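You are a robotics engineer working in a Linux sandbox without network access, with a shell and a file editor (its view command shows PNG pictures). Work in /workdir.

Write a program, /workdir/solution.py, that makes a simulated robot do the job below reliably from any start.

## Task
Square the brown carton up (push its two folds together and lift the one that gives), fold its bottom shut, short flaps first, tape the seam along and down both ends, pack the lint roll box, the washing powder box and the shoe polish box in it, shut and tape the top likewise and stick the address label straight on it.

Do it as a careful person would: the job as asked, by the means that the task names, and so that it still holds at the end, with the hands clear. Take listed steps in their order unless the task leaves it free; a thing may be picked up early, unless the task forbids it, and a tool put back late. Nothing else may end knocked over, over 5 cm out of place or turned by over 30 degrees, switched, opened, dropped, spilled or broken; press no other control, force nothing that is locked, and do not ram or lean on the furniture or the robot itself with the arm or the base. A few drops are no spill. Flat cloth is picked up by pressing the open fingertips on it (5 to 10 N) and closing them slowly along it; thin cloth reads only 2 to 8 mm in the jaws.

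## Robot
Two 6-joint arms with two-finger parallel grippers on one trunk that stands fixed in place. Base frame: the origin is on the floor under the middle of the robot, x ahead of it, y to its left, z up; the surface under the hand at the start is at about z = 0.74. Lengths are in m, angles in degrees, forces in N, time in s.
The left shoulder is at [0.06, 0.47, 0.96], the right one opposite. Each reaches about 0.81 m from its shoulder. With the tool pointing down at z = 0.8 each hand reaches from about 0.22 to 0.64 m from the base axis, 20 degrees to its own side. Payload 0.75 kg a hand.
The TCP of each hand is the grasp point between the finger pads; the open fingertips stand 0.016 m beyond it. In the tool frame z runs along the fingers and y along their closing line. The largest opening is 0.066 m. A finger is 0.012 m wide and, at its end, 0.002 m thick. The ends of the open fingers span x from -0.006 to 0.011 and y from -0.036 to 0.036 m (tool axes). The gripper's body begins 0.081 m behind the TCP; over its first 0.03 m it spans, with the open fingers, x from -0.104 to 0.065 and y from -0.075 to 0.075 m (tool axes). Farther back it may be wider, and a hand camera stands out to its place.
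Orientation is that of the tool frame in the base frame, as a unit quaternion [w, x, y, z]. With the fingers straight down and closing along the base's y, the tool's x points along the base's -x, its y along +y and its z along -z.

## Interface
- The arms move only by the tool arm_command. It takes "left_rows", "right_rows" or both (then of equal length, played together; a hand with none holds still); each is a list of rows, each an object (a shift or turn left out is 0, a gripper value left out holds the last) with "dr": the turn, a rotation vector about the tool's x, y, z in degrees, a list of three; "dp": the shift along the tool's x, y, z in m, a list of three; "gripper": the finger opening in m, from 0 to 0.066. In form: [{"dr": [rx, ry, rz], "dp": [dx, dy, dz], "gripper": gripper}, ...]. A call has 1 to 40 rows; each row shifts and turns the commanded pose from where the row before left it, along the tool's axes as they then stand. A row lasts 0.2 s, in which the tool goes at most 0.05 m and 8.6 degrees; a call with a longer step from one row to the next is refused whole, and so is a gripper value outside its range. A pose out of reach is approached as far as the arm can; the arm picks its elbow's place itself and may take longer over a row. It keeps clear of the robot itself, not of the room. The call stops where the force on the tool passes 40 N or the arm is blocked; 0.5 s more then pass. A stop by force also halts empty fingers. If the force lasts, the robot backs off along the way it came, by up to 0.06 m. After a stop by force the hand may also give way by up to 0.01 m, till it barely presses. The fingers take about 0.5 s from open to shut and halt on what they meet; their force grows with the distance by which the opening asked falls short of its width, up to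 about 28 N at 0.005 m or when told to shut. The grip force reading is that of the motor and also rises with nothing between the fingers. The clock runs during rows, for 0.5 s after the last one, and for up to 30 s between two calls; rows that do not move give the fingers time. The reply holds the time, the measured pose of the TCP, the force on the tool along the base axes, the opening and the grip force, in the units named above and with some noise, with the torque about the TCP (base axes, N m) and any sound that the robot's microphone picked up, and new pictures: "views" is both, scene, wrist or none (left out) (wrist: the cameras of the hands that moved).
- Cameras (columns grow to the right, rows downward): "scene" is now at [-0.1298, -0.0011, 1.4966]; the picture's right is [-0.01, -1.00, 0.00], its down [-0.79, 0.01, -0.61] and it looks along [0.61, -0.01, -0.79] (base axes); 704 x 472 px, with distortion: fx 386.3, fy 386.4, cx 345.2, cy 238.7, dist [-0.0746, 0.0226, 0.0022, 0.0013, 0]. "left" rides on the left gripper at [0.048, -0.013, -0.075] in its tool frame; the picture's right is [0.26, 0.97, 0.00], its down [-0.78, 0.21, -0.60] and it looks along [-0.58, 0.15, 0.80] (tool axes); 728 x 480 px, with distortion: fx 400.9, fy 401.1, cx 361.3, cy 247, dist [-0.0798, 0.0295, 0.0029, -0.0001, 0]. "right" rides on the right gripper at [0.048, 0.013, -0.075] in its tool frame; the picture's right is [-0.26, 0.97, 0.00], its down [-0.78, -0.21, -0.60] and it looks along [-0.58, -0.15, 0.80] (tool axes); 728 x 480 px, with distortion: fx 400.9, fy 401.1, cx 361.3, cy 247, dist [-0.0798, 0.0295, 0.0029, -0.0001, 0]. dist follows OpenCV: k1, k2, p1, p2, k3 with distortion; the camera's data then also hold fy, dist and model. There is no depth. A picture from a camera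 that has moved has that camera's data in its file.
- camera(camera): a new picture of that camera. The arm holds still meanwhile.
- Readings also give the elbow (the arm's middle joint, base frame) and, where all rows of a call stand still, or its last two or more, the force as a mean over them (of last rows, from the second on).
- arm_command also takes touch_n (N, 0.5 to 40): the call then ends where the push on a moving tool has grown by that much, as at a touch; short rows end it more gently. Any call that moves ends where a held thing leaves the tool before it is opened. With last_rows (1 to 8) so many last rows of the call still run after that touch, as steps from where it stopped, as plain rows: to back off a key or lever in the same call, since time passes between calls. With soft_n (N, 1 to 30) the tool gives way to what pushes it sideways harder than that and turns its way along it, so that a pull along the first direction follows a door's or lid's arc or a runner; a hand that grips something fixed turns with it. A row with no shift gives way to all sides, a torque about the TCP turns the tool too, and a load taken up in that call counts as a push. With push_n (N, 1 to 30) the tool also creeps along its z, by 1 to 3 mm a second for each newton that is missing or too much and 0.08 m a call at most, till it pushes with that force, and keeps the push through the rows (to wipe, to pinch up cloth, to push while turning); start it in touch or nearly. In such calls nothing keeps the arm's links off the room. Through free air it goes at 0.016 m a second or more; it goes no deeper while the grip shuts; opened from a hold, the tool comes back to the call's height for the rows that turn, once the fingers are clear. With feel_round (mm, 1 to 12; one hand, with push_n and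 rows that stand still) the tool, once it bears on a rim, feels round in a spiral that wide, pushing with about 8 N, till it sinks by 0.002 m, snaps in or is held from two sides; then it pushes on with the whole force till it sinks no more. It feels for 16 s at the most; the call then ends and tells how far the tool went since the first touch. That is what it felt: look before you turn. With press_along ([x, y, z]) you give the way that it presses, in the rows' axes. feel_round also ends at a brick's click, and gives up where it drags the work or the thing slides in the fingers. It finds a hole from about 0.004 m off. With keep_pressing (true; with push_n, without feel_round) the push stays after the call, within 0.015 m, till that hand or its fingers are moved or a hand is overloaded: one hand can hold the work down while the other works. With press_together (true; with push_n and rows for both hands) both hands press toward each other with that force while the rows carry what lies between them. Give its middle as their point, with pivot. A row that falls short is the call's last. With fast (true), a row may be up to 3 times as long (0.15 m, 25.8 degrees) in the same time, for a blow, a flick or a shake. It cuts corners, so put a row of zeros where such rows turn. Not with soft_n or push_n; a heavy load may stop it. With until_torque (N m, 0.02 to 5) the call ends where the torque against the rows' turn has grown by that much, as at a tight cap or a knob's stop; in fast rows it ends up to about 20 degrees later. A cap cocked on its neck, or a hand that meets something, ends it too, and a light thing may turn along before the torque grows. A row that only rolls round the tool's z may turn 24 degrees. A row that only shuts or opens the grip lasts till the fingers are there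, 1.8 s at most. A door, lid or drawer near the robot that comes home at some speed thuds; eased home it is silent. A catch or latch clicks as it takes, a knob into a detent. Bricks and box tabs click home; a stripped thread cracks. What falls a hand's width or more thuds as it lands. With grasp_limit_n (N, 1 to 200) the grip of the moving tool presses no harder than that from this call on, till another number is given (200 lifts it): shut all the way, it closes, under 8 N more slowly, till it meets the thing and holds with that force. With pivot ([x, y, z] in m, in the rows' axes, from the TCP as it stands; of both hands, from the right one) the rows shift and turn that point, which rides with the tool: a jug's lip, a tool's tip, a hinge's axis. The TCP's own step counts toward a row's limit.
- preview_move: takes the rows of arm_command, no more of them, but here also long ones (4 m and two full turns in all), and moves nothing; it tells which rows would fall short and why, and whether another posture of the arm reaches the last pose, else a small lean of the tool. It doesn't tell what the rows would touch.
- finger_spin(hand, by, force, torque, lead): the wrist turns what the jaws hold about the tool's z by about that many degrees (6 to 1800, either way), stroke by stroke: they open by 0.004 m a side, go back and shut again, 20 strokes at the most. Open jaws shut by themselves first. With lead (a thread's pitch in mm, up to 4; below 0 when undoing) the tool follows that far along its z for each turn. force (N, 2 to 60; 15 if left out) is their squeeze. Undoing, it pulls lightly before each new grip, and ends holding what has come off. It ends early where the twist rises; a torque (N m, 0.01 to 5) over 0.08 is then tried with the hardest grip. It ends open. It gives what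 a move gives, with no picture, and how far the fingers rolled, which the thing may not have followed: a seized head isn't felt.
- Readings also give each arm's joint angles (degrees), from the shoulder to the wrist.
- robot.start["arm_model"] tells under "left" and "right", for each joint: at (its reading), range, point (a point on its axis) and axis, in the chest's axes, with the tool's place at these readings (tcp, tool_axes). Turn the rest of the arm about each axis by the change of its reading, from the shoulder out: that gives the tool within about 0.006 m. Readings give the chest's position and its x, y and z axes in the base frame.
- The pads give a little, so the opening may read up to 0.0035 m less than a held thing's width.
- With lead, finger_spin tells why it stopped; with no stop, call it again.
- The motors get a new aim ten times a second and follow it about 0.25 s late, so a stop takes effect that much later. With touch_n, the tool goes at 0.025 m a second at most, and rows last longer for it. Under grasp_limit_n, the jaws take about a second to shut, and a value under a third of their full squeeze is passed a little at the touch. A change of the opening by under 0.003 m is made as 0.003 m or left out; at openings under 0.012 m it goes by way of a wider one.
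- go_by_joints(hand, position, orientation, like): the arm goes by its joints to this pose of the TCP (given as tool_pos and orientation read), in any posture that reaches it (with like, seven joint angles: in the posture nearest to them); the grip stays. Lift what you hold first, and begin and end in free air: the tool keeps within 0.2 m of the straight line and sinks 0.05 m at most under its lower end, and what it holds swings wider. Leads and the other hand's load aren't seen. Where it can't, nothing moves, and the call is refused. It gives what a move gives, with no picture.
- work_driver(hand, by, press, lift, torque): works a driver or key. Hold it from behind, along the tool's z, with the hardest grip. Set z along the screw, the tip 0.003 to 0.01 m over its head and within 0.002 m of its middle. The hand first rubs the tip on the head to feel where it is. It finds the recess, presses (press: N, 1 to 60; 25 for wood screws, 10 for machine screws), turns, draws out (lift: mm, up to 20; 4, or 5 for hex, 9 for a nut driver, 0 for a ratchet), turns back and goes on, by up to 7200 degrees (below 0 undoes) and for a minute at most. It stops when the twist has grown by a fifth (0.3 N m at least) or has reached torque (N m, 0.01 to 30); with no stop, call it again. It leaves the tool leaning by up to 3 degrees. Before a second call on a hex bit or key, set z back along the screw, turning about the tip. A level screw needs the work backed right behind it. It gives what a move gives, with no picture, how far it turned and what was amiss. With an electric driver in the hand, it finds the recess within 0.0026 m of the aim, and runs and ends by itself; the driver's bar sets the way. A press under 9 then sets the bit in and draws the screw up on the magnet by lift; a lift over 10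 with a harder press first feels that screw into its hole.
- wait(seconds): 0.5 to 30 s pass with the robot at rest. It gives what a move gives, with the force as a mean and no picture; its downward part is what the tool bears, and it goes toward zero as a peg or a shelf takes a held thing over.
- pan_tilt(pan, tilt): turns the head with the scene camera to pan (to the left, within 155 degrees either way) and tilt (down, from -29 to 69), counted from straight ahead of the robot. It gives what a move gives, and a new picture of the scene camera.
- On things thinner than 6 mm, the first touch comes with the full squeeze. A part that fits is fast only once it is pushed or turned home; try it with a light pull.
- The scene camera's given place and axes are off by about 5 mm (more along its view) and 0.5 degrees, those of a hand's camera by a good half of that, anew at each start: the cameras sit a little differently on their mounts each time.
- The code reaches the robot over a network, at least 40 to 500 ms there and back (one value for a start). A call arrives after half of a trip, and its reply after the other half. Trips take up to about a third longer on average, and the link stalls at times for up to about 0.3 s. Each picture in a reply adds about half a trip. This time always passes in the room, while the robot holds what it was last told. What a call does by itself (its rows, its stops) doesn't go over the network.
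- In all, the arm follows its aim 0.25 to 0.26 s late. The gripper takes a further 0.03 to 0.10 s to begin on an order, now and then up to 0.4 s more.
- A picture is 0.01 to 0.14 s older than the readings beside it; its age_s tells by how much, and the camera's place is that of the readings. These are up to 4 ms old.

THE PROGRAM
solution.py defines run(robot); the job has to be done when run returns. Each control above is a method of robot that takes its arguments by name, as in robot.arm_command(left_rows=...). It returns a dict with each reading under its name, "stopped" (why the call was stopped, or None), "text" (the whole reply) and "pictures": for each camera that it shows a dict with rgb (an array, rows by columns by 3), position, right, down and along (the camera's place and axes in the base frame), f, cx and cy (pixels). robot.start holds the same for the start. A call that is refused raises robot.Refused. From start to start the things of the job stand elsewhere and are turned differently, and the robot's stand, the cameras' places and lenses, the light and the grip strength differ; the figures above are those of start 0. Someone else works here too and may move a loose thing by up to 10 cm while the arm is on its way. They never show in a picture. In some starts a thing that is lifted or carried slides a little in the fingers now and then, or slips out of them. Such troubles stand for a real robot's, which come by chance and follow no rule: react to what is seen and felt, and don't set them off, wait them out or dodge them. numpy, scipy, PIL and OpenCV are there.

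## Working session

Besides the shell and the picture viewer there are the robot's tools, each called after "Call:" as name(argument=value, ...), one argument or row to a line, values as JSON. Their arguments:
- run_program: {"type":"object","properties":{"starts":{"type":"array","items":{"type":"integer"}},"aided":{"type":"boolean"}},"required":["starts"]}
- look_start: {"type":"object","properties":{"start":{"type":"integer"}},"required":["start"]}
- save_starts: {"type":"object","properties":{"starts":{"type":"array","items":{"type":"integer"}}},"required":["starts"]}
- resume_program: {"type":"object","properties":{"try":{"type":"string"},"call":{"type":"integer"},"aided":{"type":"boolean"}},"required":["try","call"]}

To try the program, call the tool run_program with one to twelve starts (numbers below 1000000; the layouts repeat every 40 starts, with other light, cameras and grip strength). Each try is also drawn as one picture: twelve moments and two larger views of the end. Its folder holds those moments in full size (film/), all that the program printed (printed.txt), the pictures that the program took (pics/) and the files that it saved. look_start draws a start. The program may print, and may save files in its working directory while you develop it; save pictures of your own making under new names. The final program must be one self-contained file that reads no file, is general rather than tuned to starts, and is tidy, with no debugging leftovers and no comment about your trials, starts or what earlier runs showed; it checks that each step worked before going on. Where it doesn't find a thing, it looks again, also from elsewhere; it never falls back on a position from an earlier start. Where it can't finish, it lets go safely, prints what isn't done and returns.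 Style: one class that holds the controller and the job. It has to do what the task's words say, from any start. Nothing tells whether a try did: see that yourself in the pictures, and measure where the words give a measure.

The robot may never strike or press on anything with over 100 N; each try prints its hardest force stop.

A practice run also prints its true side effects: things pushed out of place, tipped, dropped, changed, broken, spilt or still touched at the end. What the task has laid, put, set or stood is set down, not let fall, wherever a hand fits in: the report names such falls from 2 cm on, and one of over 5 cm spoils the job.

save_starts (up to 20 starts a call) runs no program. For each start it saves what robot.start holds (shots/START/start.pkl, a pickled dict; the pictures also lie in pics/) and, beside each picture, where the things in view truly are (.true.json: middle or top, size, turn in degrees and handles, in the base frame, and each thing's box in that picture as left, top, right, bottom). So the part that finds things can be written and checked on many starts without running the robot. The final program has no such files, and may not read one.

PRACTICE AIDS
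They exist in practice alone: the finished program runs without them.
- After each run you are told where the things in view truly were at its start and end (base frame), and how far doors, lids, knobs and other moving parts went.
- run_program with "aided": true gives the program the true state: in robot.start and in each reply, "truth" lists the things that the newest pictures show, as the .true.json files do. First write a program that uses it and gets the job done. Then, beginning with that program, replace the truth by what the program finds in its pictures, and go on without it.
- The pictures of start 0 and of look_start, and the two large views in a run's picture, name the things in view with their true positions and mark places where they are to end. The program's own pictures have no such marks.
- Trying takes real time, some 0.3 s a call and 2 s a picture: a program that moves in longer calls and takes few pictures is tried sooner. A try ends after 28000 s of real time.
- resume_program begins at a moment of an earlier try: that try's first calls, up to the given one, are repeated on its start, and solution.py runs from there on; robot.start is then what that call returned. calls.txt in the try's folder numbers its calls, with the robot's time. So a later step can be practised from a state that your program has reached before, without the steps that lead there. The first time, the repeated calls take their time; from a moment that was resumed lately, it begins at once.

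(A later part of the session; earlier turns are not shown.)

```bash
cd /workdir && cat src/d_ctrl.py src/l_job.py dev/ed.py dev/track.py dev/strip.sh
```

```text
class Packer:
    """The controller of the two arms, and the job."""

    def __init__(self, robot):
        self.robot, self.reading, self.heard = robot, robot.start, []
        self.error = {camera: np.zeros(12) for camera in HANDS + ("scene",)}
        self.opening = {hand: OPEN for hand in HANDS}
        self.held = {hand: np.zeros((0, 4)) for hand in HANDS}
        self.payload = {hand: (0.0, NONE) for hand in HANDS}
        self.felt = {hand: 0.0 for hand in HANDS}
        self.aim, self.aim_joints, self.sent, self.trim, self.drag = {}, {}, {}, {}, {}
        self.obstacles = {"platform": block((-0.117, 0, 0.79), 0, (0.6, 1.3, 0.086)),
                          "leaflets": block((0.96, 0, 0.85), 0, (0.4, 2, 0.3)),
                          "other work": block((0.6, 0.7, 0.78), 0, (0.56, 0.6, 0.1)),
                          "head": block((-0.25, 0, 1.3), 0, (0.3, 0.16, 0.9))}
        self.wood, self.things, self.way_back, self.filled = {}, {}, {}, LONG - 0.003
        self.carton = self.height = self.lower = self.gun = self.gun_home = self.gun_found = self.least_swing = None
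        for hand in HANDS:
            self.adopt(hand)

    # Readings

    def call(self, control, **arguments):
        reply = getattr(self.robot, control)(**arguments)
        if "left_tool_pos" in reply:
            self.reading = reply
        self.heard += [line for line in reply["text"].split("\n") if line.startswith("heard")]
        if self.gun is not None and self.width("right") < 0.012:
            self.gun = None
            for hand in HANDS:
                self.adopt(hand)
            raise GunDropped("the tape gun has slipped from the hand")
        return reply

    def read_pose(self, hand):
        w, x, y, z = self.reading[hand + "_orientation"]
        return np.array(self.reading[hand + "_tool_pos"]), Rotation.from_quat([x, y, z, w]).as_matrix()

    def joints(self, hand):
        """The true joint angles; the finer reading of the tool's pose sharpens them."""
        q = np.delete(self.reading[hand + "_joint angles"], 2)
        (place, axes), model = self.read_pose(hand), forward(hand, q)
        q = q + joint_change(hand, q, place - model[0], to_vector(axes @ model[1].T))
        return q + self.error[hand][:6]

    def pose(self, hand):
        return at(*forward(hand, self.joints(hand))[:2], NONE)

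    def point(self, hand, tool_point=TIP):
        place, axes, _ = self.pose(hand)
        return place + axes @ tool_point

    def width(self, hand):
        return self.reading[hand + "_width"]

    def adopt(self, hand):
        """Takes the hand's present pose as its aim, as the robot does after a stop."""
        self.aim_joints[hand], self.aim[hand], self.sent[hand] = self.joints(hand), self.pose(hand), self.read_pose(hand)
        self.trim[hand], self.drag[hand] = np.zeros(6), np.zeros(6)

    def shoot(self, camera, head=None):
        """A picture with its camera's pose as read; head is the pan and tilt for the scene camera."""
        if head is None or np.abs(np.subtract(self.reading["head pan, tilt"], head)).max() < 1:
            picture = self.call("camera", camera=camera)["pictures"][camera]
        else:
            picture = self.call("pan_tilt", pan=float(head[0]), tilt=float(head[1]))["pictures"][camera]
        shot = {key: picture[key] for key in ("f", "fy", "cx", "cy", "dist")}
        shot.update(camera=camera, rgb=np.ascontiguousarray(picture["rgb"], np.uint8), place=np.array(picture["position"]),
                    axes=frame(np.array(picture["along"]), x=np.array(picture["right"])), screens=[PLATFORM],
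                    arms=[self.spheres(hand, self.joints(hand)) for hand in HANDS])
        if camera in HANDS:
            shot["q"] = self.joints(camera) - self.error[camera][:6]
        return shot

    # Room for the arms

    def spheres(self, hand, q, opening=None):
        """The hand, what it holds, the forearm and the upper arm (last twelve rows)."""
        tcp, axes, elbow, wrist = forward(hand, q)
        tool = np.r_[hand_spheres(self.opening[hand] if opening is None else opening), self.held[hand]]
        return np.r_[placed(tool, (tcp, axes)), rod(wrist, elbow, 0.042, 7), rod(elbow, shoulder(hand), 0.045, 5)]

    def room(self, hand, path, opening=None, ignore=(), extra=(), fingers=True, partner=True):
        """The least distance from anything at each posture of a path."""
        boxes = [box for name, box in self.obstacles.items() if not name.startswith(tuple(ignore))] + list(extra)
        others = rod(shoulder(hand), shoulder(hand) - 0.12 * Z, 0.08, 3)
        if partner:
            others = np.r_[others, self.spheres(OTHER[hand], self.aim_joints[OTHER[hand]])]
        gaps = []
        for q in path:
            body = self.spheres(hand, q, opening)[0 if fingers else 10:]
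            gap = min(gap_between(body[:-8], others), gap_between(body[:-13], body[-4:]),
                      (body[:, 2] - body[:, 3]).min() - TABLE, *(gap_to(body[:-2], box) for box in boxes))
            gaps.append(min(gap, gap_between(body, others[3:])) if partner else gap)
        return np.array(gaps)

    def trace(self, hand, waypoints, start=None):
        """The joint paths that follow waypoints: from a start, or with reach to spare for each bend of the wrist."""
        dense = [waypoints[0]]
        for a, b in zip(waypoints, waypoints[1:]):
            count = steps(a, b, 0.03, 12)
            dense += [between(a, b, (i + 1) / count) for i in range(count)]
        paths = []
        for q in inverse(hand, dense[0]) if start is None else [start]:
            path = []
            for waypoint in dense:
                last, q = q, nearest(hand, waypoint, q, 0.008 if start is None else 0)
                if q is None or margin(q - self.error[hand][:6]) < 2 or np.abs(q - last).max() > 50:
                    break
                path.append(q)
            else:
                paths.append(np.array(path))
        return paths

    def workable(self, hand, waypoints, least=0.004, **options):
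        return any(ease(path) > 0.15 and self.room(hand, path, partner=False, **options).min() > least
                   for path in self.trace(hand, waypoints))

    def easiest(self, hand, choices, enough=0.6):
        """The first list of waypoints that the arm follows with enough ease, or else the one with the most."""
        return max(choices,
                   key=lambda waypoints: min(enough, max((ease(path) for path in self.trace(hand, waypoints)), default=-9)))

    def route(self, hand, goal):
        """Postures that lead through free air to the goal."""
        start, random = self.aim_joints[hand], np.random.default_rng(0)
        ends = self.room(hand, [start, goal]) - 0.004

        def free(a, b):
            path = np.linspace(a, b, int(np.abs(b - a).max() / 4) + 2)
            need = np.minimum(ends[0] + 0.001 * np.abs(path - start).max(1), ends[1] + 0.001 * np.abs(path - goal).max(1))
            return all(self.room(hand, [path[i]])[0] >= min(need[i], 0.03) for i in random.permutation(len(path)))

        if free(start, goal):
            return [goal]
        trees = [[start]], [[goal]]
        for attempt in range(3000):
            near, far = trees[attempt % 2], trees[1 - attempt % 2]
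            branch = near[random.integers(len(near)) if attempt > 150 else 0]
            via = branch[-1] + random.random() * (far[0][0] - branch[-1]) * (attempt % 3 > 0)
            via = via + random.normal(size=6) * vec(15, 15, 15, 25, 20, 25) * min(2, 0.4 + attempt / 100)
            if margin(via) < 8 or via[2] < 20 or not free(branch[-1], via):
                continue
            near.append(branch + [via])
            for other in sorted(far, key=lambda b: np.abs(b[-1] - via).sum())[:2] + far[:1]:
                if free(via, other[-1]):
                    way = near[-1] + other[::-1]
                    return (way[::-1] if attempt % 2 else way)[1:]
        raise Failed(f"the {hand} arm finds no free way")

    # Motion

    def command(self, hand, q, load):
        """The pose to ask for, so that the soft joints come to q and the tool exerts the load."""
        self.drag[hand] = np.clip(self.drag[hand] + (q - self.aim_joints[hand]) / 0.5, -1, 1)
        self.aim_joints[hand] = q
        weight, centre = self.payload[hand]
        load = load + np.r_[weight * Z, np.cross(forward(hand, q)[1] @ centre, weight * Z)]
        ask = (q - self.error[hand][:6] + SAG * own_weight(hand, q) + FRICTION * self.drag[hand] + self.trim[hand]
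               + jacobian(hand, q).T @ load / STIFFNESS)
        return forward(hand, np.clip(ask, LIMITS[:, 0] + 0.3, LIMITS[:, 1] - 0.3))[:2]

    def play(self, poses, grip, **options):
        """Sends the hands through lists of commanded poses; false if the robot stopped short."""
        rows = {hand: [] for hand in poses}
        for goals in zip(*poses.values()):
            legs = {hand: (at(*self.sent[hand], NONE), at(*goal, NONE)) for hand, goal in zip(poses, goals)}
            count = max(steps(a, b, 0.048, 8.3) for a, b in legs.values())
            for (hand, (a, b)), i in itertools.product(legs.items(), range(count)):
                (place, axes), self.sent[hand] = self.sent[hand], between(a, b, (i + 1) / count)[:2]
                rows[hand].append({"dp": (axes.T @ (self.sent[hand][0] - place)).tolist(),
                                   "dr": to_vector(axes.T @ self.sent[hand][1]).tolist(),
                                   **({"gripper": float(grip[hand])} if hand in grip else {})})
        self.opening.update(grip)
        for first in range(0, len(rows[next(iter(rows))]), 40):
            reply = self.call("arm_command", **{hand + "_rows": rows[hand][first:first + 40] for hand in rows}, **options)
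            if reply["stopped"] or "out of reach" in reply["text"]:
                for hand in rows:
                    self.adopt(hand)
                return False
        return True

    def move(self, paths, step=0.02, angle=6, grip=None, hold=0, **options):
        """Moves the hands together along equally long lists of waypoints, by so much a row."""
        aims = {hand: [(self.aim[hand], self.aim_joints[hand])] for hand in paths}
        for goals in zip(*paths.values()):
            legs = {hand: (aims[hand][-1][0], goal) for hand, goal in zip(paths, goals)}
            count = max(max(steps(a, b, step, angle), int(np.linalg.norm(b[2][:3] - a[2][:3]) / 3)) for a, b in legs.values())
            for (hand, (a, b)), i in itertools.product(legs.items(), range(count)):
                waypoint = between(a, b, (i + 1) / count)
                q = nearest(hand, waypoint, aims[hand][-1][1], -0.008)
                if q is None or margin(q - self.error[hand][:6]) < -3:
                    raise Failed(f"the {hand} arm can't follow its path")
                aims[hand].append((waypoint, q))
        poses = {}
        for hand, path in aims.items():
            poses[hand] = [self.command(hand, q, waypoint[2]) for waypoint, q in path[1:]]
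            poses[hand] += poses[hand][-1:] * hold
            self.aim[hand] = path[-1][0]
        return self.play(poses, grip or {}, **options)

    def go(self, hand, *waypoints, grip=None, **options):
        return self.move({hand: waypoints}, grip=None if grip is None else {hand: grip}, **options)

    def shift(self, hand, by, **options):
        return self.go(hand, shifted(self.aim[hand], by), **options)

    def set_grip(self, hand, opening, force=200):
        return self.go(hand, self.aim[hand], grip=opening, hold=3 if force == 200 else 6, grasp_limit_n=force)

    def settle(self, *hands, within=0.002, but=(), rounds=4):
        """Trims the command till the fingertips are at their aim, except along the given directions."""
        for _ in range(rounds):
            astray = {}
            for hand in hands:
                place, axes, _ = self.pose(hand)
                miss, twist = self.aim[hand][0] - place, to_vector(self.aim[hand][1] @ axes.T)
                for direction in but:
                    miss, twist = miss - direction * (direction @ miss), NONE
                if np.linalg.norm(miss) > within or np.linalg.norm(twist) > 600 * within:
                    change = joint_change(hand, self.aim_joints[hand], miss, twist)
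                    turning_back = change * np.sign(self.drag[hand]) < -0.1
                    self.drag[hand] = np.where(turning_back, 0.35 * np.sign(change), self.drag[hand])
                    self.trim[hand] = np.clip(self.trim[hand] + 0.8 * change, -4, 4)
                    astray[hand] = [self.aim[hand]]
            if not astray or not self.move(astray, hold=1):
                return

    def jump(self, hand, q):
        """Goes to a posture nearby by the joints, which also ties the rows' commanded pose down anew."""
        self.trim[hand] = np.zeros(6)
        place, axes = self.sent[hand] = self.command(hand, q, np.zeros(6))
        self.aim[hand] = at(*forward(hand, q)[:2], NONE)
        x, y, z, w = Rotation.from_matrix(axes).as_quat().tolist()
        try:
            stopped = self.call("go_by_joints", hand=hand, position=place.tolist(), orientation=[w, x, y, z],
                                like=np.insert(q - self.error[hand][:6], 2, 0).tolist())["stopped"]
        except self.robot.Refused:
            stopped = True
        if stopped:
            self.adopt(hand)
        return not stopped

    def swing(self, hand, goal):
        """Turns the joints evenly to a posture. Rows leave the bend of a straight wrist open, so it passes that by the joints."""
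        def rest_of_way():
            return np.linspace(self.aim_joints[hand], goal, int(np.abs(goal - self.aim_joints[hand]).max() / 6) + 2)

        if np.abs(rest_of_way()[:, 4]).min() < 15 and all(self.jump(hand, q) for q in rest_of_way()[:0:-10][::-1]):
            return True
        return (self.play({hand: [self.command(hand, q, np.zeros(6)) for q in rest_of_way()[1:]]}, {})
                and np.abs(self.joints(hand) - goal).max() < 40)

    def travel(self, hand, goal, grip=None):
        """Takes the arm through free air to a posture."""
        if grip is not None and grip != self.opening[hand]:
            self.set_grip(hand, grip)
        for _ in range(4):
            if all(self.swing(hand, via) for via in self.route(hand, goal)):
                self.jump(hand, goal)
                if np.abs(self.joints(hand) - goal).max() < 15:
                    return
            log("astray", self.joints(hand), goal)
            self.adopt(hand)
        raise Failed(f"the {hand} arm is held up on its way")

    def approach(self, hand, waypoints, grip=None):
        """Travels to the first waypoint, in the posture in which the arm can best follow them all."""
        paths = self.trace(hand, waypoints)
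        if not paths:
            raise Failed(f"the {hand} arm can't reach its work")
        best = max(paths, key=lambda path: ease(path) - np.abs(path[0] - self.aim_joints[hand]).sum() / 1500)
        self.travel(hand, best[0], grip)

    def rest(self, *hands):
        for hand in hands:
            if np.abs(self.aim_joints[hand] - REST).max() > 1:
                self.travel(hand, REST)

    def calibrate(self):
        """Finds the offsets of the joints and camera mounts from pictures taken in many postures."""
        self.obstacles["unseen"] = block((0.5, 0, 0.78), 0, (0.7, 1.4, 0.1))
        self.rest(*HANDS)
        shots = [self.shoot("scene", head) for head in ((15, 50), (-15, 50), (0, 55))]
        for hand in HANDS:
            for q in SURVEY:
                self.travel(hand, q)
                shots.append(self.shoot(hand))
            self.rest(hand)
        self.error, counts = adjust_bundle(shots)
        if counts[:2].min() < 100 or counts[2] < 20:
            raise Failed("the cameras could not be calibrated")
        for hand in HANDS:
            self.aim_joints[hand] = self.aim_joints[hand] + self.error[hand][:6]
            self.aim[hand] = at(*forward(hand, self.aim_joints[hand])[:2], NONE)
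        for camera, error in self.error.items():
            self.wood[camera] = wood_colour([corrected(shot, error) for shot in shots if shot["camera"] == camera])

    # The job

    def shut(self):
        """Folds the upper flaps in, at the place where the seam can be taped."""
        self.carry_carton(self.shutting_place()); self.mark("carried")
        self.fold_flaps()

    def fill(self):
        """Packs the boxes, with the far long flap bent out of the way meanwhile."""
        self.bend_left_flap(0, -80); self.mark("splayed")
        self.pack()
        self.bend_left_flap(-50, -3)

    def survey(self):
        """Finds the things, and moves the gun a little aside if it leaves no room for the carton."""
        self.calibrate()
        self.locate("gun", "label", "flat", *GOODS); self.check()
        self.forget("unseen")
        gun = self.gun_found = self.things["gun"]
        aside = next((by for by in (0, 0.036, 0.07) if max(self.shutting_room(blocks("gun", gun - by * Y))) > 0.015), 0.1)
        self.gun_home = gun - aside * Y
        if aside:
            self.restore_gun()

    def return_gun(self):
        """Brings the gun back to where it was found, if the work has left it farther off."""
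        if np.linalg.norm((self.things["gun"] - self.gun_found)[:2]) > 0.04:
            self.gun_home = self.gun_found - 0.01 * Y
            self.restore_gun()

    def withdraw(self, hand):
        """Sets down what the hand still carries and takes it clear."""
        if hand == "right" and self.gun is not None:
            self.shift(hand, 0.1 * Z)
            self.put_gun_back()
        elif hand in self.way_back:
            self.approach(hand, self.way_back[hand])
            self.go(hand, *self.way_back[hand], step=0.008)
            self.let_go(hand)
        elif self.room(hand, [self.joints(hand)])[0] < 0.02:
            self.let_go(hand, away=NONE)
            self.shift(hand, 0.04 * (Z - self.aim[hand][1][:, 2]))
        self.rest(hand)

    def work(self):
        """Does the steps in their order; where one can't be done, the hands let go and the rest is reported."""
        steps_left = [("find the things", self.survey), ("square the carton up", self.square_up), ("stand it up", self.stand_up),
                      ("fold the bottom", self.shut), ("tape the bottom", self.tape), ("turn it over", self.turn_over),
                      ("pack the boxes", self.fill), ("fold the top", self.shut), ("tape the top", self.tape),
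                      ("stick the label on", self.stick_label), ("put the tape gun back", self.return_gun)]; self.skip(steps_left)
        try:
            while steps_left:
                steps_left[0][1]()
                steps_left.pop(0); self.stage()
            self.rest(*HANDS)
        except Exception as trouble:
            print(f"Stopped: {trouble}. Not done: " + ", ".join(name for name, _ in steps_left)); self.trace_back()
            for hand in reversed(HANDS):
                with contextlib.suppress(Failed, self.robot.Refused):
                    self.withdraw(hand)


def run(robot):
    Packer(robot).work()
def sub(p,*pairs):
    import glob
    p=glob.glob('/workdir/src/'+p+'*')[0] if '/' not in p else '/workdir/'+p; s=open(p).read()
    for a,b in zip(pairs[::2],pairs[1::2]):
        assert a in s,(p,a); s=s.replace(a,b)
    open(p,'w').write(s)
def method(name,text):
    """replace a def (top level or method) by text"""
    import glob,re
    for p in glob.glob('/workdir/src/*.py'):
        s=open(p).read(); m=re.search(r'^( *)def '+name+r'\(',s,re.M)
        if not m or len(m.group(1))>4: continue
        e=re.search(r'\n\n+(?= {0,%d}\S)'%len(m.group(1)),s[m.start():]); end=m.start()+e.start()+1 if e else len(s)
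        open(p,'w').write(s[:m.start()]+text.strip('\n')+'\n'+s[end:] if text else s[:m.start()].rstrip('\n')+'\n'+s[end:]); return
    raise KeyError(name)
import glob,re,sys
for lg in sorted(glob.glob(f'/workdir/runs/{sys.argv[1]}*/log.txt')):
    o=[]
    for l in open(lg):
        m=re.search(r'@(\S+) roller \[(.*?)\]',l)
        if m:
            st=[float(x) for x in m.group(1).split(',')]; s,t,z=[float(x) for x in m.group(2).split()]; p=st[3] if len(st)>3 else 0
            o.append((f"{'W' if p>3 else 'N' if p<0 else 'T%d:'%st[2] if len(st)>4 else 'a'}{t*1000:+.0f}"))
        elif l.startswith('steer'): x=l.split(); o.append(f"({float(x[3])*1000:+.0f}{'' if float(x[4])>.3 and x[5]=='True' else '?'})")
        elif l.startswith('tape [') or l.startswith('Stopped'): print(lg.split('/')[3][9:],*o,l.strip()[:30]); o=[]
#!/bin/bash
# strip.sh RUN n : n-th strip's log
awk -v n=$2 '/mark .* ready/{k++} k==n{print} k==n&&/^(tape \[|Stopped|fallen)/{exit}' /workdir/runs/$1/log.txt | grep -vE "^steer| T KB|^fallen| T gun|^lead" | sed -E 's/skew .*\(est [^,]*,/(/; s/ r \[.*\] e/ e/; s/ cost.*//; s/ q\[.*\]//; s/roller //; s/inhand //; s/ +/ /g; s/0\.0/.0/g' | cut -c1-150
```

```bash
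cd /workdir && grep -n "def gun_in_hand" -A12 src/*.py; grep -n "SEAM\b\|ON_TOP\|TAIL\b\|ROLLER" src/a_head.py src/c_things.py; cat dev/har.py; python dev/track.py 202
```

```text
src/c_things.py:107:def gun_in_hand(p):
src/c_things.py-108-    """The gun's origin and axes in the tool's: p is its swing, lean and twist in the jaws and its slip along x and z."""
src/c_things.py-109-    axes = (turn(Z, p[1]) @ turn(X, p[2]) @ turn(Y, p[0] - 90) @ DOWN @ turn(Z, 180)).T
src/c_things.py-110-    return -axes @ (GRIP + vec(p[3], 0, p[4])), axes
src/c_things.py-111-
src/c_things.py-112-
src/c_things.py-113-def carton_faces(centre, along, across, up, upper, lower):
src/c_things.py-114-    """The walls and flaps. Flap angles go by side: ahead along, back along, ahead across, back across."""
src/c_things.py-115-    faces = []
src/c_things.py-116-    for k, (out, edge, hinge) in enumerate(((along * LONG, across * SHORT, WALL - 0.003),
src/c_things.py-117-                                            (-along * LONG, across * SHORT, WALL - 0.003),
src/c_things.py-118-                                            (across * SHORT, along * LONG, WALL), (-across * SHORT, along * LONG, WALL))):
src/c_things.py-119-        inward = unit(np.cross(up, edge))
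src/c_things.py:17:ROLL, ROLLER, HANDLE = vec(0.0325, 0.01, 0.001), vec(0.141, -0.051, 0.001), vec(-0.091, -0.017, 0.002)
src/c_things.py:18:GRIP, ROLLER_RADIUS, ROLLER_END, ON_TOP, TAIL = vec(-0.066, -0.018, -0.003), 0.0125, 0.0265, 0.0115, -0.052
src/c_things.py:21:SEAM = ((-0.16, 0.035, 15), (-0.16, TAIL, 18), (-0.126, 0.015, 18), (0, ON_TOP, 4),
src/c_things.py:22:        (0.11, ON_TOP, -45), (0.145, -0.006, -50), (0.145, -0.018, -63))
src/c_things.py:24:                    rod(ROLLER - 0.018 * Z, ROLLER + 0.018 * Z, 0.014, 3), rod((-0.15, -0.017, 0), (0.11, -0.03, 0), 0.016, 8)]
src/c_things.py:90:                         (vec(0.124, -0.059, 0.001), ROLLER + vec(0.008, -0.012, 0)))]
import sys,pickle,re,glob,traceback,os,time
sys.path.insert(0,'/workdir/dev')
import job
from job import *
np.set_printoptions(precision=3,suppress=True,linewidth=220)
_f=[]
def log(*a):
    if not _f: _f.append(open('log.txt','w'))
    _f[0].write(' '.join(str(x) for x in a)+'\n'); _f[0].flush()
job.log=log; job.print=log
class Dev(Packer):
    verbose=0; n=0; done=0; until=11; spy=1
    def __init__(s,robot,resume=None):
        s.truth={}; s.lags=[]; s.marks={}; s.kept=[]
        super().__init__(robot)
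        if resume:
            s.marks=pickle.load(open(f'/workdir/runs/{resume[0]}/marks.pkl','rb')); st=pickle.loads(s.marks[resume[1]]); s.__dict__.update(st); s.marks={k:v for k,v in s.marks.items() if k<=resume[1]}
            if s.gun_home is None: s.gun_home=s.things['gun']
            if s.gun_found is None: s.gun_found=s.gun_home
            if 'left_tool_pos' in robot.start: assert np.abs(np.subtract(robot.start['right_tool_pos'],s.reading['right_tool_pos'])).max()<.003,'resume mismatch'
    def mark(s,name=''):
        st={k:v for k,v in s.__dict__.items() if k not in ('robot','marks','verbose','lags','kept','until','spy','once')}; st['reading']={k:v for k,v in s.reading.items() if k!='pictures'}
        s.marks[s.n]=pickle.dumps(st); pickle.dump(s.marks,open('marks.pkl','wb')); log(f'== mark {s.n} {name} t={s.reading["time"]:.0f}')
    def call(s,control,**a):
        try: r=super().call(control,**a)
        except s.robot.Refused as e: log('REFUSED',control,e); raise
        except GunDropped: s.n+=1; log('GUN DROPPED',s.heard); s.mark('DROPPED'); raise
        s.n+=1
        if r.get('pictures'):
            for t in r.get('truth') or []:
                s.truth[t['name'].replace('brown carton ','')]=t
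                if t['name'].endswith('wall') and 'now' in t and 'left wall' in s.truth: s.truth['left wall']={**s.truth['left wall'],'now':180-t['now'] if 'back' in t['name'] else t['now']}
        x=[l for l in r['text'].split('\n') if l and not re.match(r'(time|left_|right_|chest|head pan|(left|right) joints allow|stops so|picture)',l)]
        x=[l[:150] for l in x if control in ('arm_command','wait') or r['stopped']]
        if control=='arm_command':
            for h in HANDS:
                if h+'_rows' in a: s.lags.append((h,s.aim_joints[h],s.aim_joints[h]-s.joints(h),s.drag[h],s.trim[h],s.aim[h][2]))
        if x or (s.verbose and control=='arm_command'): log(f'#{s.n}',*[s.brief(h) for h in HANDS if h+'_rows' in a],*x)
        return r
    def brief(s,h):
        return f"{h[0]} {s.point(h)} e{((s.aim[h][0]-s.pose(h)[0])*1000).round().astype(int)} F{np.round(s.reading[h+'_force']).astype(int)} w{s.width(h):.3f} q{s.joints(h).round().astype(int)}"
    def shoot(s,camera,head=None):
        v=super().shoot(camera,head); s.kept.append((s.n,{**v,'rgb':cv2.imencode('.jpg',v['rgb'],[cv2.IMWRITE_JPEG_QUALITY,97,cv2.IMWRITE_JPEG_SAMPLING_FACTOR,cv2.IMWRITE_JPEG_SAMPLING_FACTOR_444])[1]},dict(s.truth),dict(s.error),pickle.dumps((s.carton,s.things,s.wood)))); return v
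    def say(s,*names):
        o=[]
        for n,t in s.truth.items():
            if 'now' in t and (n=='left wall' or 'flap' in n and abs(t['now'])>1.5): o.append(''.join(w[0] if i!=1 or w=='wall' else w[0].upper() for i,w in enumerate(n.replace('back','Kback').split()[:2]))+f"={t['now']:.0f}")
            elif n in ('brown carton',)+names: o.append(f"{n.split()[-1]}:{t.get('centre',t.get('top'))} y{t['yaw']:.0f} t{t.get('tilt')}")
        log(f'#{s.n} T',' '.join(sorted(o)))
    def check(s):
        o=[]
        for n,p in s.things.items():
            t=s.truth.get({'gun':'red tape gun','label':'address label','flat':'inside'}.get(n,n))
            if not t or not s.blocks_of(n): continue
            c=vec(*t['top'][:2],0)+turn(Z,t['yaw'])@vec(.075,.045,0) if n=='flat' else t['centre']
            o.append(f"{n[:4]} {(p[0]-c[0])*1000:.0f},{(p[1]-c[1])*1000:.0f},{wrap(p[2]-t['yaw']-90*(n not in('flat','gun')),180):.0f}")
        log('err',*o)
    def gun_truth(s):
        g=s.truth['red tape gun']; p,R,_=s.pose('right'); v=R.T@(np.array(g['centre'])-g['handles'][0]); o=R.T@(np.array(g['centre'])-p)
        sw=np.degrees(np.arctan2(v[0],v[2])); ln=np.degrees(np.arcsin(v[1]/np.linalg.norm(v)))+10.25
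        A=gun_in_hand((sw,ln,0,0,0))[1]; rol=p+R@(o+A@ROLLER); c=s.truth['brown carton']; a=heading(c['yaw']+180); a=a*np.sign(a@heading(s.carton[2])); r=np.cross(Z,a)
        m=np.array(c['centre']); m=m-r*.076*np.sign((m-s.rim()[0])@r); m[2]=s.rim()[0][2]
        log(f'#{s.n} T gun sw {sw:.1f} play {ln:.1f} grip',(-A.T@o-GRIP).round(3),'roller s,t,z',vec((rol-m)@a,(rol-m)@r,(rol-m)[2]),f'lean {np.degrees(np.arcsin((R@A)[:,0]@a)):.0f}','C',m[:2],c['yaw'],c.get('tilt'),f"w{s.width('right')} N{s.reading['right_finger_force']:.0f} F{np.dot(s.reading['right_force'],a):.1f},{s.reading['right_force'][2]:.1f}",'e',((s.aim['right'][0]-p)*1000).round().astype(int))
    def peek_gun(s):
        if s.spy: s.shoot('scene'); s.gun_truth()
    def peek_roller(s,t): roller_truth(s,'@'+','.join(f'{x:.3g}' for x in t))
    once=0
    def taped(s): return super().taped() or s.once
    def skip(s,l): del l[s.until:]; del l[:s.done]
    def stage(s): s.done+=1; s.mark(f'STAGE{s.done}')
    def trace_back(s): log(' < '.join(f.name for f in traceback.extract_tb(sys.exc_info()[2])[::-1])); s.peek(*GOODS,'address label','red tape gun'); s.mark('FAILED')
    def peek(s,*names,head=None):
        if s.spy: s.shoot('scene',head); s.say(*names)
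def find_mark(st):
    F=[]
    for lg in sorted(glob.glob('/workdir/runs/*/log.txt'),reverse=True):
        for n,t in re.findall(r'== mark (\d+) \S* t=(\d+)',open(lg).read()):
            if abs(int(t)-st['time'])<15:
                r=pickle.loads(pickle.load(open(lg[:-7]+'marks.pkl','rb'))[int(n)])['reading']
                F.append((max(np.abs(np.subtract(st[h+'_tool_pos'],r[h+'_tool_pos'])).max() for h in HANDS)+abs(r['time']-st['time'])*2e-4+len(F)*1e-7,lg,int(n)))
    e,lg,n=min(F); log('resumed',lg,n,round(e,4)); return lg.split('/')[3],n
def go(robot,f,resume=None):
    if resume is None and robot.start['time']>5: resume=find_mark(robot.start)
    d=Dev(robot,resume)
    try: f(d)
    except BaseException: log(''.join(traceback.format_exc().splitlines(True)[-7:]))
    pickle.dump(d.kept,open('kept.pkl','wb')); pickle.dump(d.lags,open('lags.pkl','wb'))
def tip_in_gun(d,tag=''):
    """where the fingertip (tool z=.011) is in the gun's axes, from the handle's centre"""
    d.shoot('scene'); g=d.truth['red tape gun']; p,R,_=d.pose('right'); c,h=np.array(g['centre']),np.array(g['handles'][0])
    v=R.T@(c-h); sw=np.degrees(np.arctan2(v[0],v[2])); o=R.T@(h-p); ax=vec(sin(sw),0,cos(sw)); az=vec(cos(sw),0,-sin(sw)); t=vec(.0025,0,.011)-o
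    log(f"#{d.n} {tag} sw {sw:.0f} tip {t@ax*1000:.0f},{t@az*1000:.0f} foot {g['foot_top_z'][0]:.3f} c {c} yaw {g['yaw']} tilt {g['tilt']} w{d.width('right')} N{d.reading['right_finger_force']:.0f} F{np.round(d.reading['right_force'])} e{((d.aim['right'][0]-p)*1000).round()}")
def roller_truth(d,tag=''):
    from scipy.optimize import least_squares as LS
    d.shoot('scene'); g=d.truth['red tape gun']; c=d.truth['brown carton']; p,R,_=d.pose('right'); A0=R@gun_in_hand(d.gun)[1]
    ctr,h=np.array(g['centre']),np.array(g['handles'][0])
    def res(v):
        A=Rotation.from_rotvec(v).as_matrix()@A0
        return np.r_[(A@vec(-.0944,-.017,0)-(h-ctr))/.0005,wrap(azimuth(A[:,0])-g['yaw'],180)/.4,(np.degrees(np.arccos(A[2,2]))-g['tilt'])/.4]
    s=LS(res,np.zeros(3)); A=Rotation.from_rotvec(s.x).as_matrix()@A0; rol=ctr+A@ROLLER
    a=heading(c['yaw']+180); a=a*np.sign(a@heading(d.carton[2])); r=np.cross(Z,a); m=np.array(c['centre']); m=m-r*.076*np.sign((m-d.rim()[0])@r); m[2]=d.rim()[0][2]
    z=A[:,2]*np.sign(A[:,2]@r); lw=d.truth['left wall']['now']; yaw=wrap(azimuth(z)-azimuth(r),360)
    log(f"#{d.n} {tag} roller",vec((rol-m)@a,(rol-m)@r,(rol-m)[2]),f"yaw {yaw:.1f} skew {lw-90:.1f} (est {d.carton[3]:.1f},{wrap(d.carton[2]-c['yaw'],180):.1f}) up {np.degrees(z[2]):.0f} lean {np.degrees(np.arcsin(A[:,0]@a)):.0f} inhand",to_vector(R.T@A@gun_in_hand(d.gun)[1].T).round(),'grip',((A.T@(p-ctr)-GRIP)*1000).round(),f"w{d.width('right')} F{np.dot(d.reading['right_force'],a):.1f} cost {s.cost:.0f}")
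220 a-4 W-4 W-2 W-6 T18:-1 T18:-1 (-2?) T15:+3 (+2) T4:+1 (+1) T-13:+1 (+1) T-26:-2 (-4?) T-45:-5 T-45:-5 T-45:-5 T-45:-4 T-45:-3 a-6 N-5 N-5 a-2 tape [1. 1. 1. 1.]
220 a-1 W+1 W+1 W-4 T18:+0 T18:+0 (-1) T15:+2 (+0) T4:+3 (+0) T-13:+8 (+4) T-26:+5 (+0) T-45:+5 T-45:+5 T-45:+8 a+5 N+4 N+1 a+3 tape [1. 1. 1. 1.]
242 a-3 W-3 W-1 W-6 T18:-2 T18:-2 (+0) T15:-1 (+1) T4:-0 (+1) T-13:+3 (+3) T-26:+5 (+1) T-45:+2 T-45:+3 T-45:+2 a+3 N+3 N+4 a+3 tape [1. 1. 1. 1.]
242 a-2 W-2 W-1 W-4 T18:-0 T18:-0 (-2?) T15:+4 (+3) T4:+3 (+2) T-13:+3 (+4) T-26:+4 (+3) T-45:+3 T-45:+2 T-45:+4 a+1 N+0 N+0 a+0 tape [1. 1. 1. 1.]
251 a+0 W-5 W-2 W-8 T18:-2 T18:+3 (+2?) T15:+5 (+5?) T4:+6 (+6?) T-13:+7 (+6) T-26:-2 (-4) T-45:+1 T-45:+0 T-45:+1 T-45:+1 T-45:-1 T-45:-1 a-1 N-3 N-5 a-8 tape [0.65 0.7  1.   1.  ]
251 a-5 W-9 W-13 W-18 T18:-10 T18:-8 (+2) T15:-6 (+2) T4:+0 (+0) T-13:+4 (+5) T-26:+1 (-3) T-45:+7 T-45:+7 T-45:+9 a+6 N+3 N+1 a+4 tape [1. 1. 1. 1.]
251 a+1 W+2 W-2 W-7 W-8 T18:-2 T18:+1 (-2) T15:+5 (+3) T4:+3 (+3) T-13:+7 (+6) T-26:+2 (+2) T-45:+0 T-45:-0 T-45:-1 T-45:+2 a-1 N+0 N-3 a-1 tape [1. 1. 1. 1.]
259 a-4 W+10 W+5 W-2 T18:+13 T18:+15 (+16) T15:+13 (+15) T4:+13 (+9) T-13:+16 (+8) T-26:+29 (+18) T-45:+47 a+43 N+43 N+42 a+41 tape [0.85 0.85 0.   1.  ]
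259 a-3 W+18 W+15 a+13 a-18 W-15 W-16 W-18 T18:-12 T18:-12 (-13) T15:-6 (-5) T4:-1 (-4) T-13:+6 (+5) T-26:+6 (+2) T-45:+7 T-45:+7 a+4 N+13 N+17 a-1 tape [1.  1.  0.6 1. ]
259 a-4 W-5 W-3 W-8 W-10 W-10 W-12 T18:-6 T18:-3 (-5?) T15:-2 (-1) T4:-0 (+1) T-13:+6 (+4) T-26:+2 (-3) T-45:+2 T-45:+2 T-45:+1 T-45:+1 a+0 N-0 N-0 a-2 tape [1. 1. 1. 1.]
259 a-3 W+16 W-0 W+6 W+6 W+6 W+6 T18:+20 T18:+21 (+18) T15:+15 (+13) T4:+13 (+9) T-13:+14 (+8) T-26:+26 (+17) T-45:+58 a+54 N+52 N+50 a+61 Stopped: the right arm can't r
59 a-1 W-3 W-3 W-5 W-6 W-7 W-7 T18:-1 T18:+0 (-3?) T15:+1 (+0) T4:+0 (-1?) T-13:+6 (+5?) T-26:+4 (+0) T-45:+2 T-45:+2 T-45:+2 T-45:+0 a-1 N+3 N+2 a+5 tape [0.85 0.85 1.   1.  ]
59 a-0 W-5 W-5 W-7 W-11 W-12 W-13 T18:-10 T18:-9 (-6?) T15:-3 (-2?) T4:-0 (-2) T-13:+8 (+7?) T-26:+6 (+3) T-45:+3 T-45:+1 T-45:+2 T-45:+4 a+1 N+4 N+0 a-1 tape [1. 1. 1. 1.]
59 a-3 W+5 W+8 W-0 T18:+4 T18:+5 (+3) T15:+6 (+4) T4:-0 (-3) T-13:+2 (+0) T-26:+5 (-1) T-45:+5 T-45:+6 T-45:+7 a+3 N+2 N+2 a+4 tape [1. 1. 1. 1.]
68 a-6 W-2 W-3 W-10 T18:-2 T18:-1 (+1) T15:+2 (+3) T4:+3 (+2) T-13:+4 (+2) T-26:+5 (+1) T-45:+6 T-45:+9 a+6 N+4 N+2 a+0 tape [1. 1. 1. 1.]
68 a-4 W-0 W+4 W-8 T18:+4 T18:+3 (+3) T15:-0 (+0) T4:+1 (+0) T-13:+8 (+6) T-26:+6 (+1) T-45:+3 T-45:+6 a+1 N+0 N+0 a+0 tape [1. 1. 1. 1.]
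71 a-2 W-11 W-12 a+1 a-10 W-29 W-25 a-15 a+11 W-2 W-3 a+11 a-21 W-37 W-34 a-20 Stopped: the tape doesn't take
73 a-5 W-5 W-5 W-15 W-16 T18:-9 T18:-6 (-6?) T15:-4 (-1) T4:+1 (+0) T-13:+7 (+7) T-26:+3 (-1) T-45:+5 T-45:+6 T-45:+6 T-45:+6 a+4 N+6 N+2 a-6 tape [1. 1. 1. 1.]
73 a-4 W+1 W-2 W-10 T18:+1 T18:+1 (+1) T15:+3 (+2) T4:+3 (+2) T-13:+7 (+5) T-26:+4 (-2) T-45:+8 T-45:+11 a+6 N+2 N+3 a+2 tape [1. 1. 1. 1.]
```

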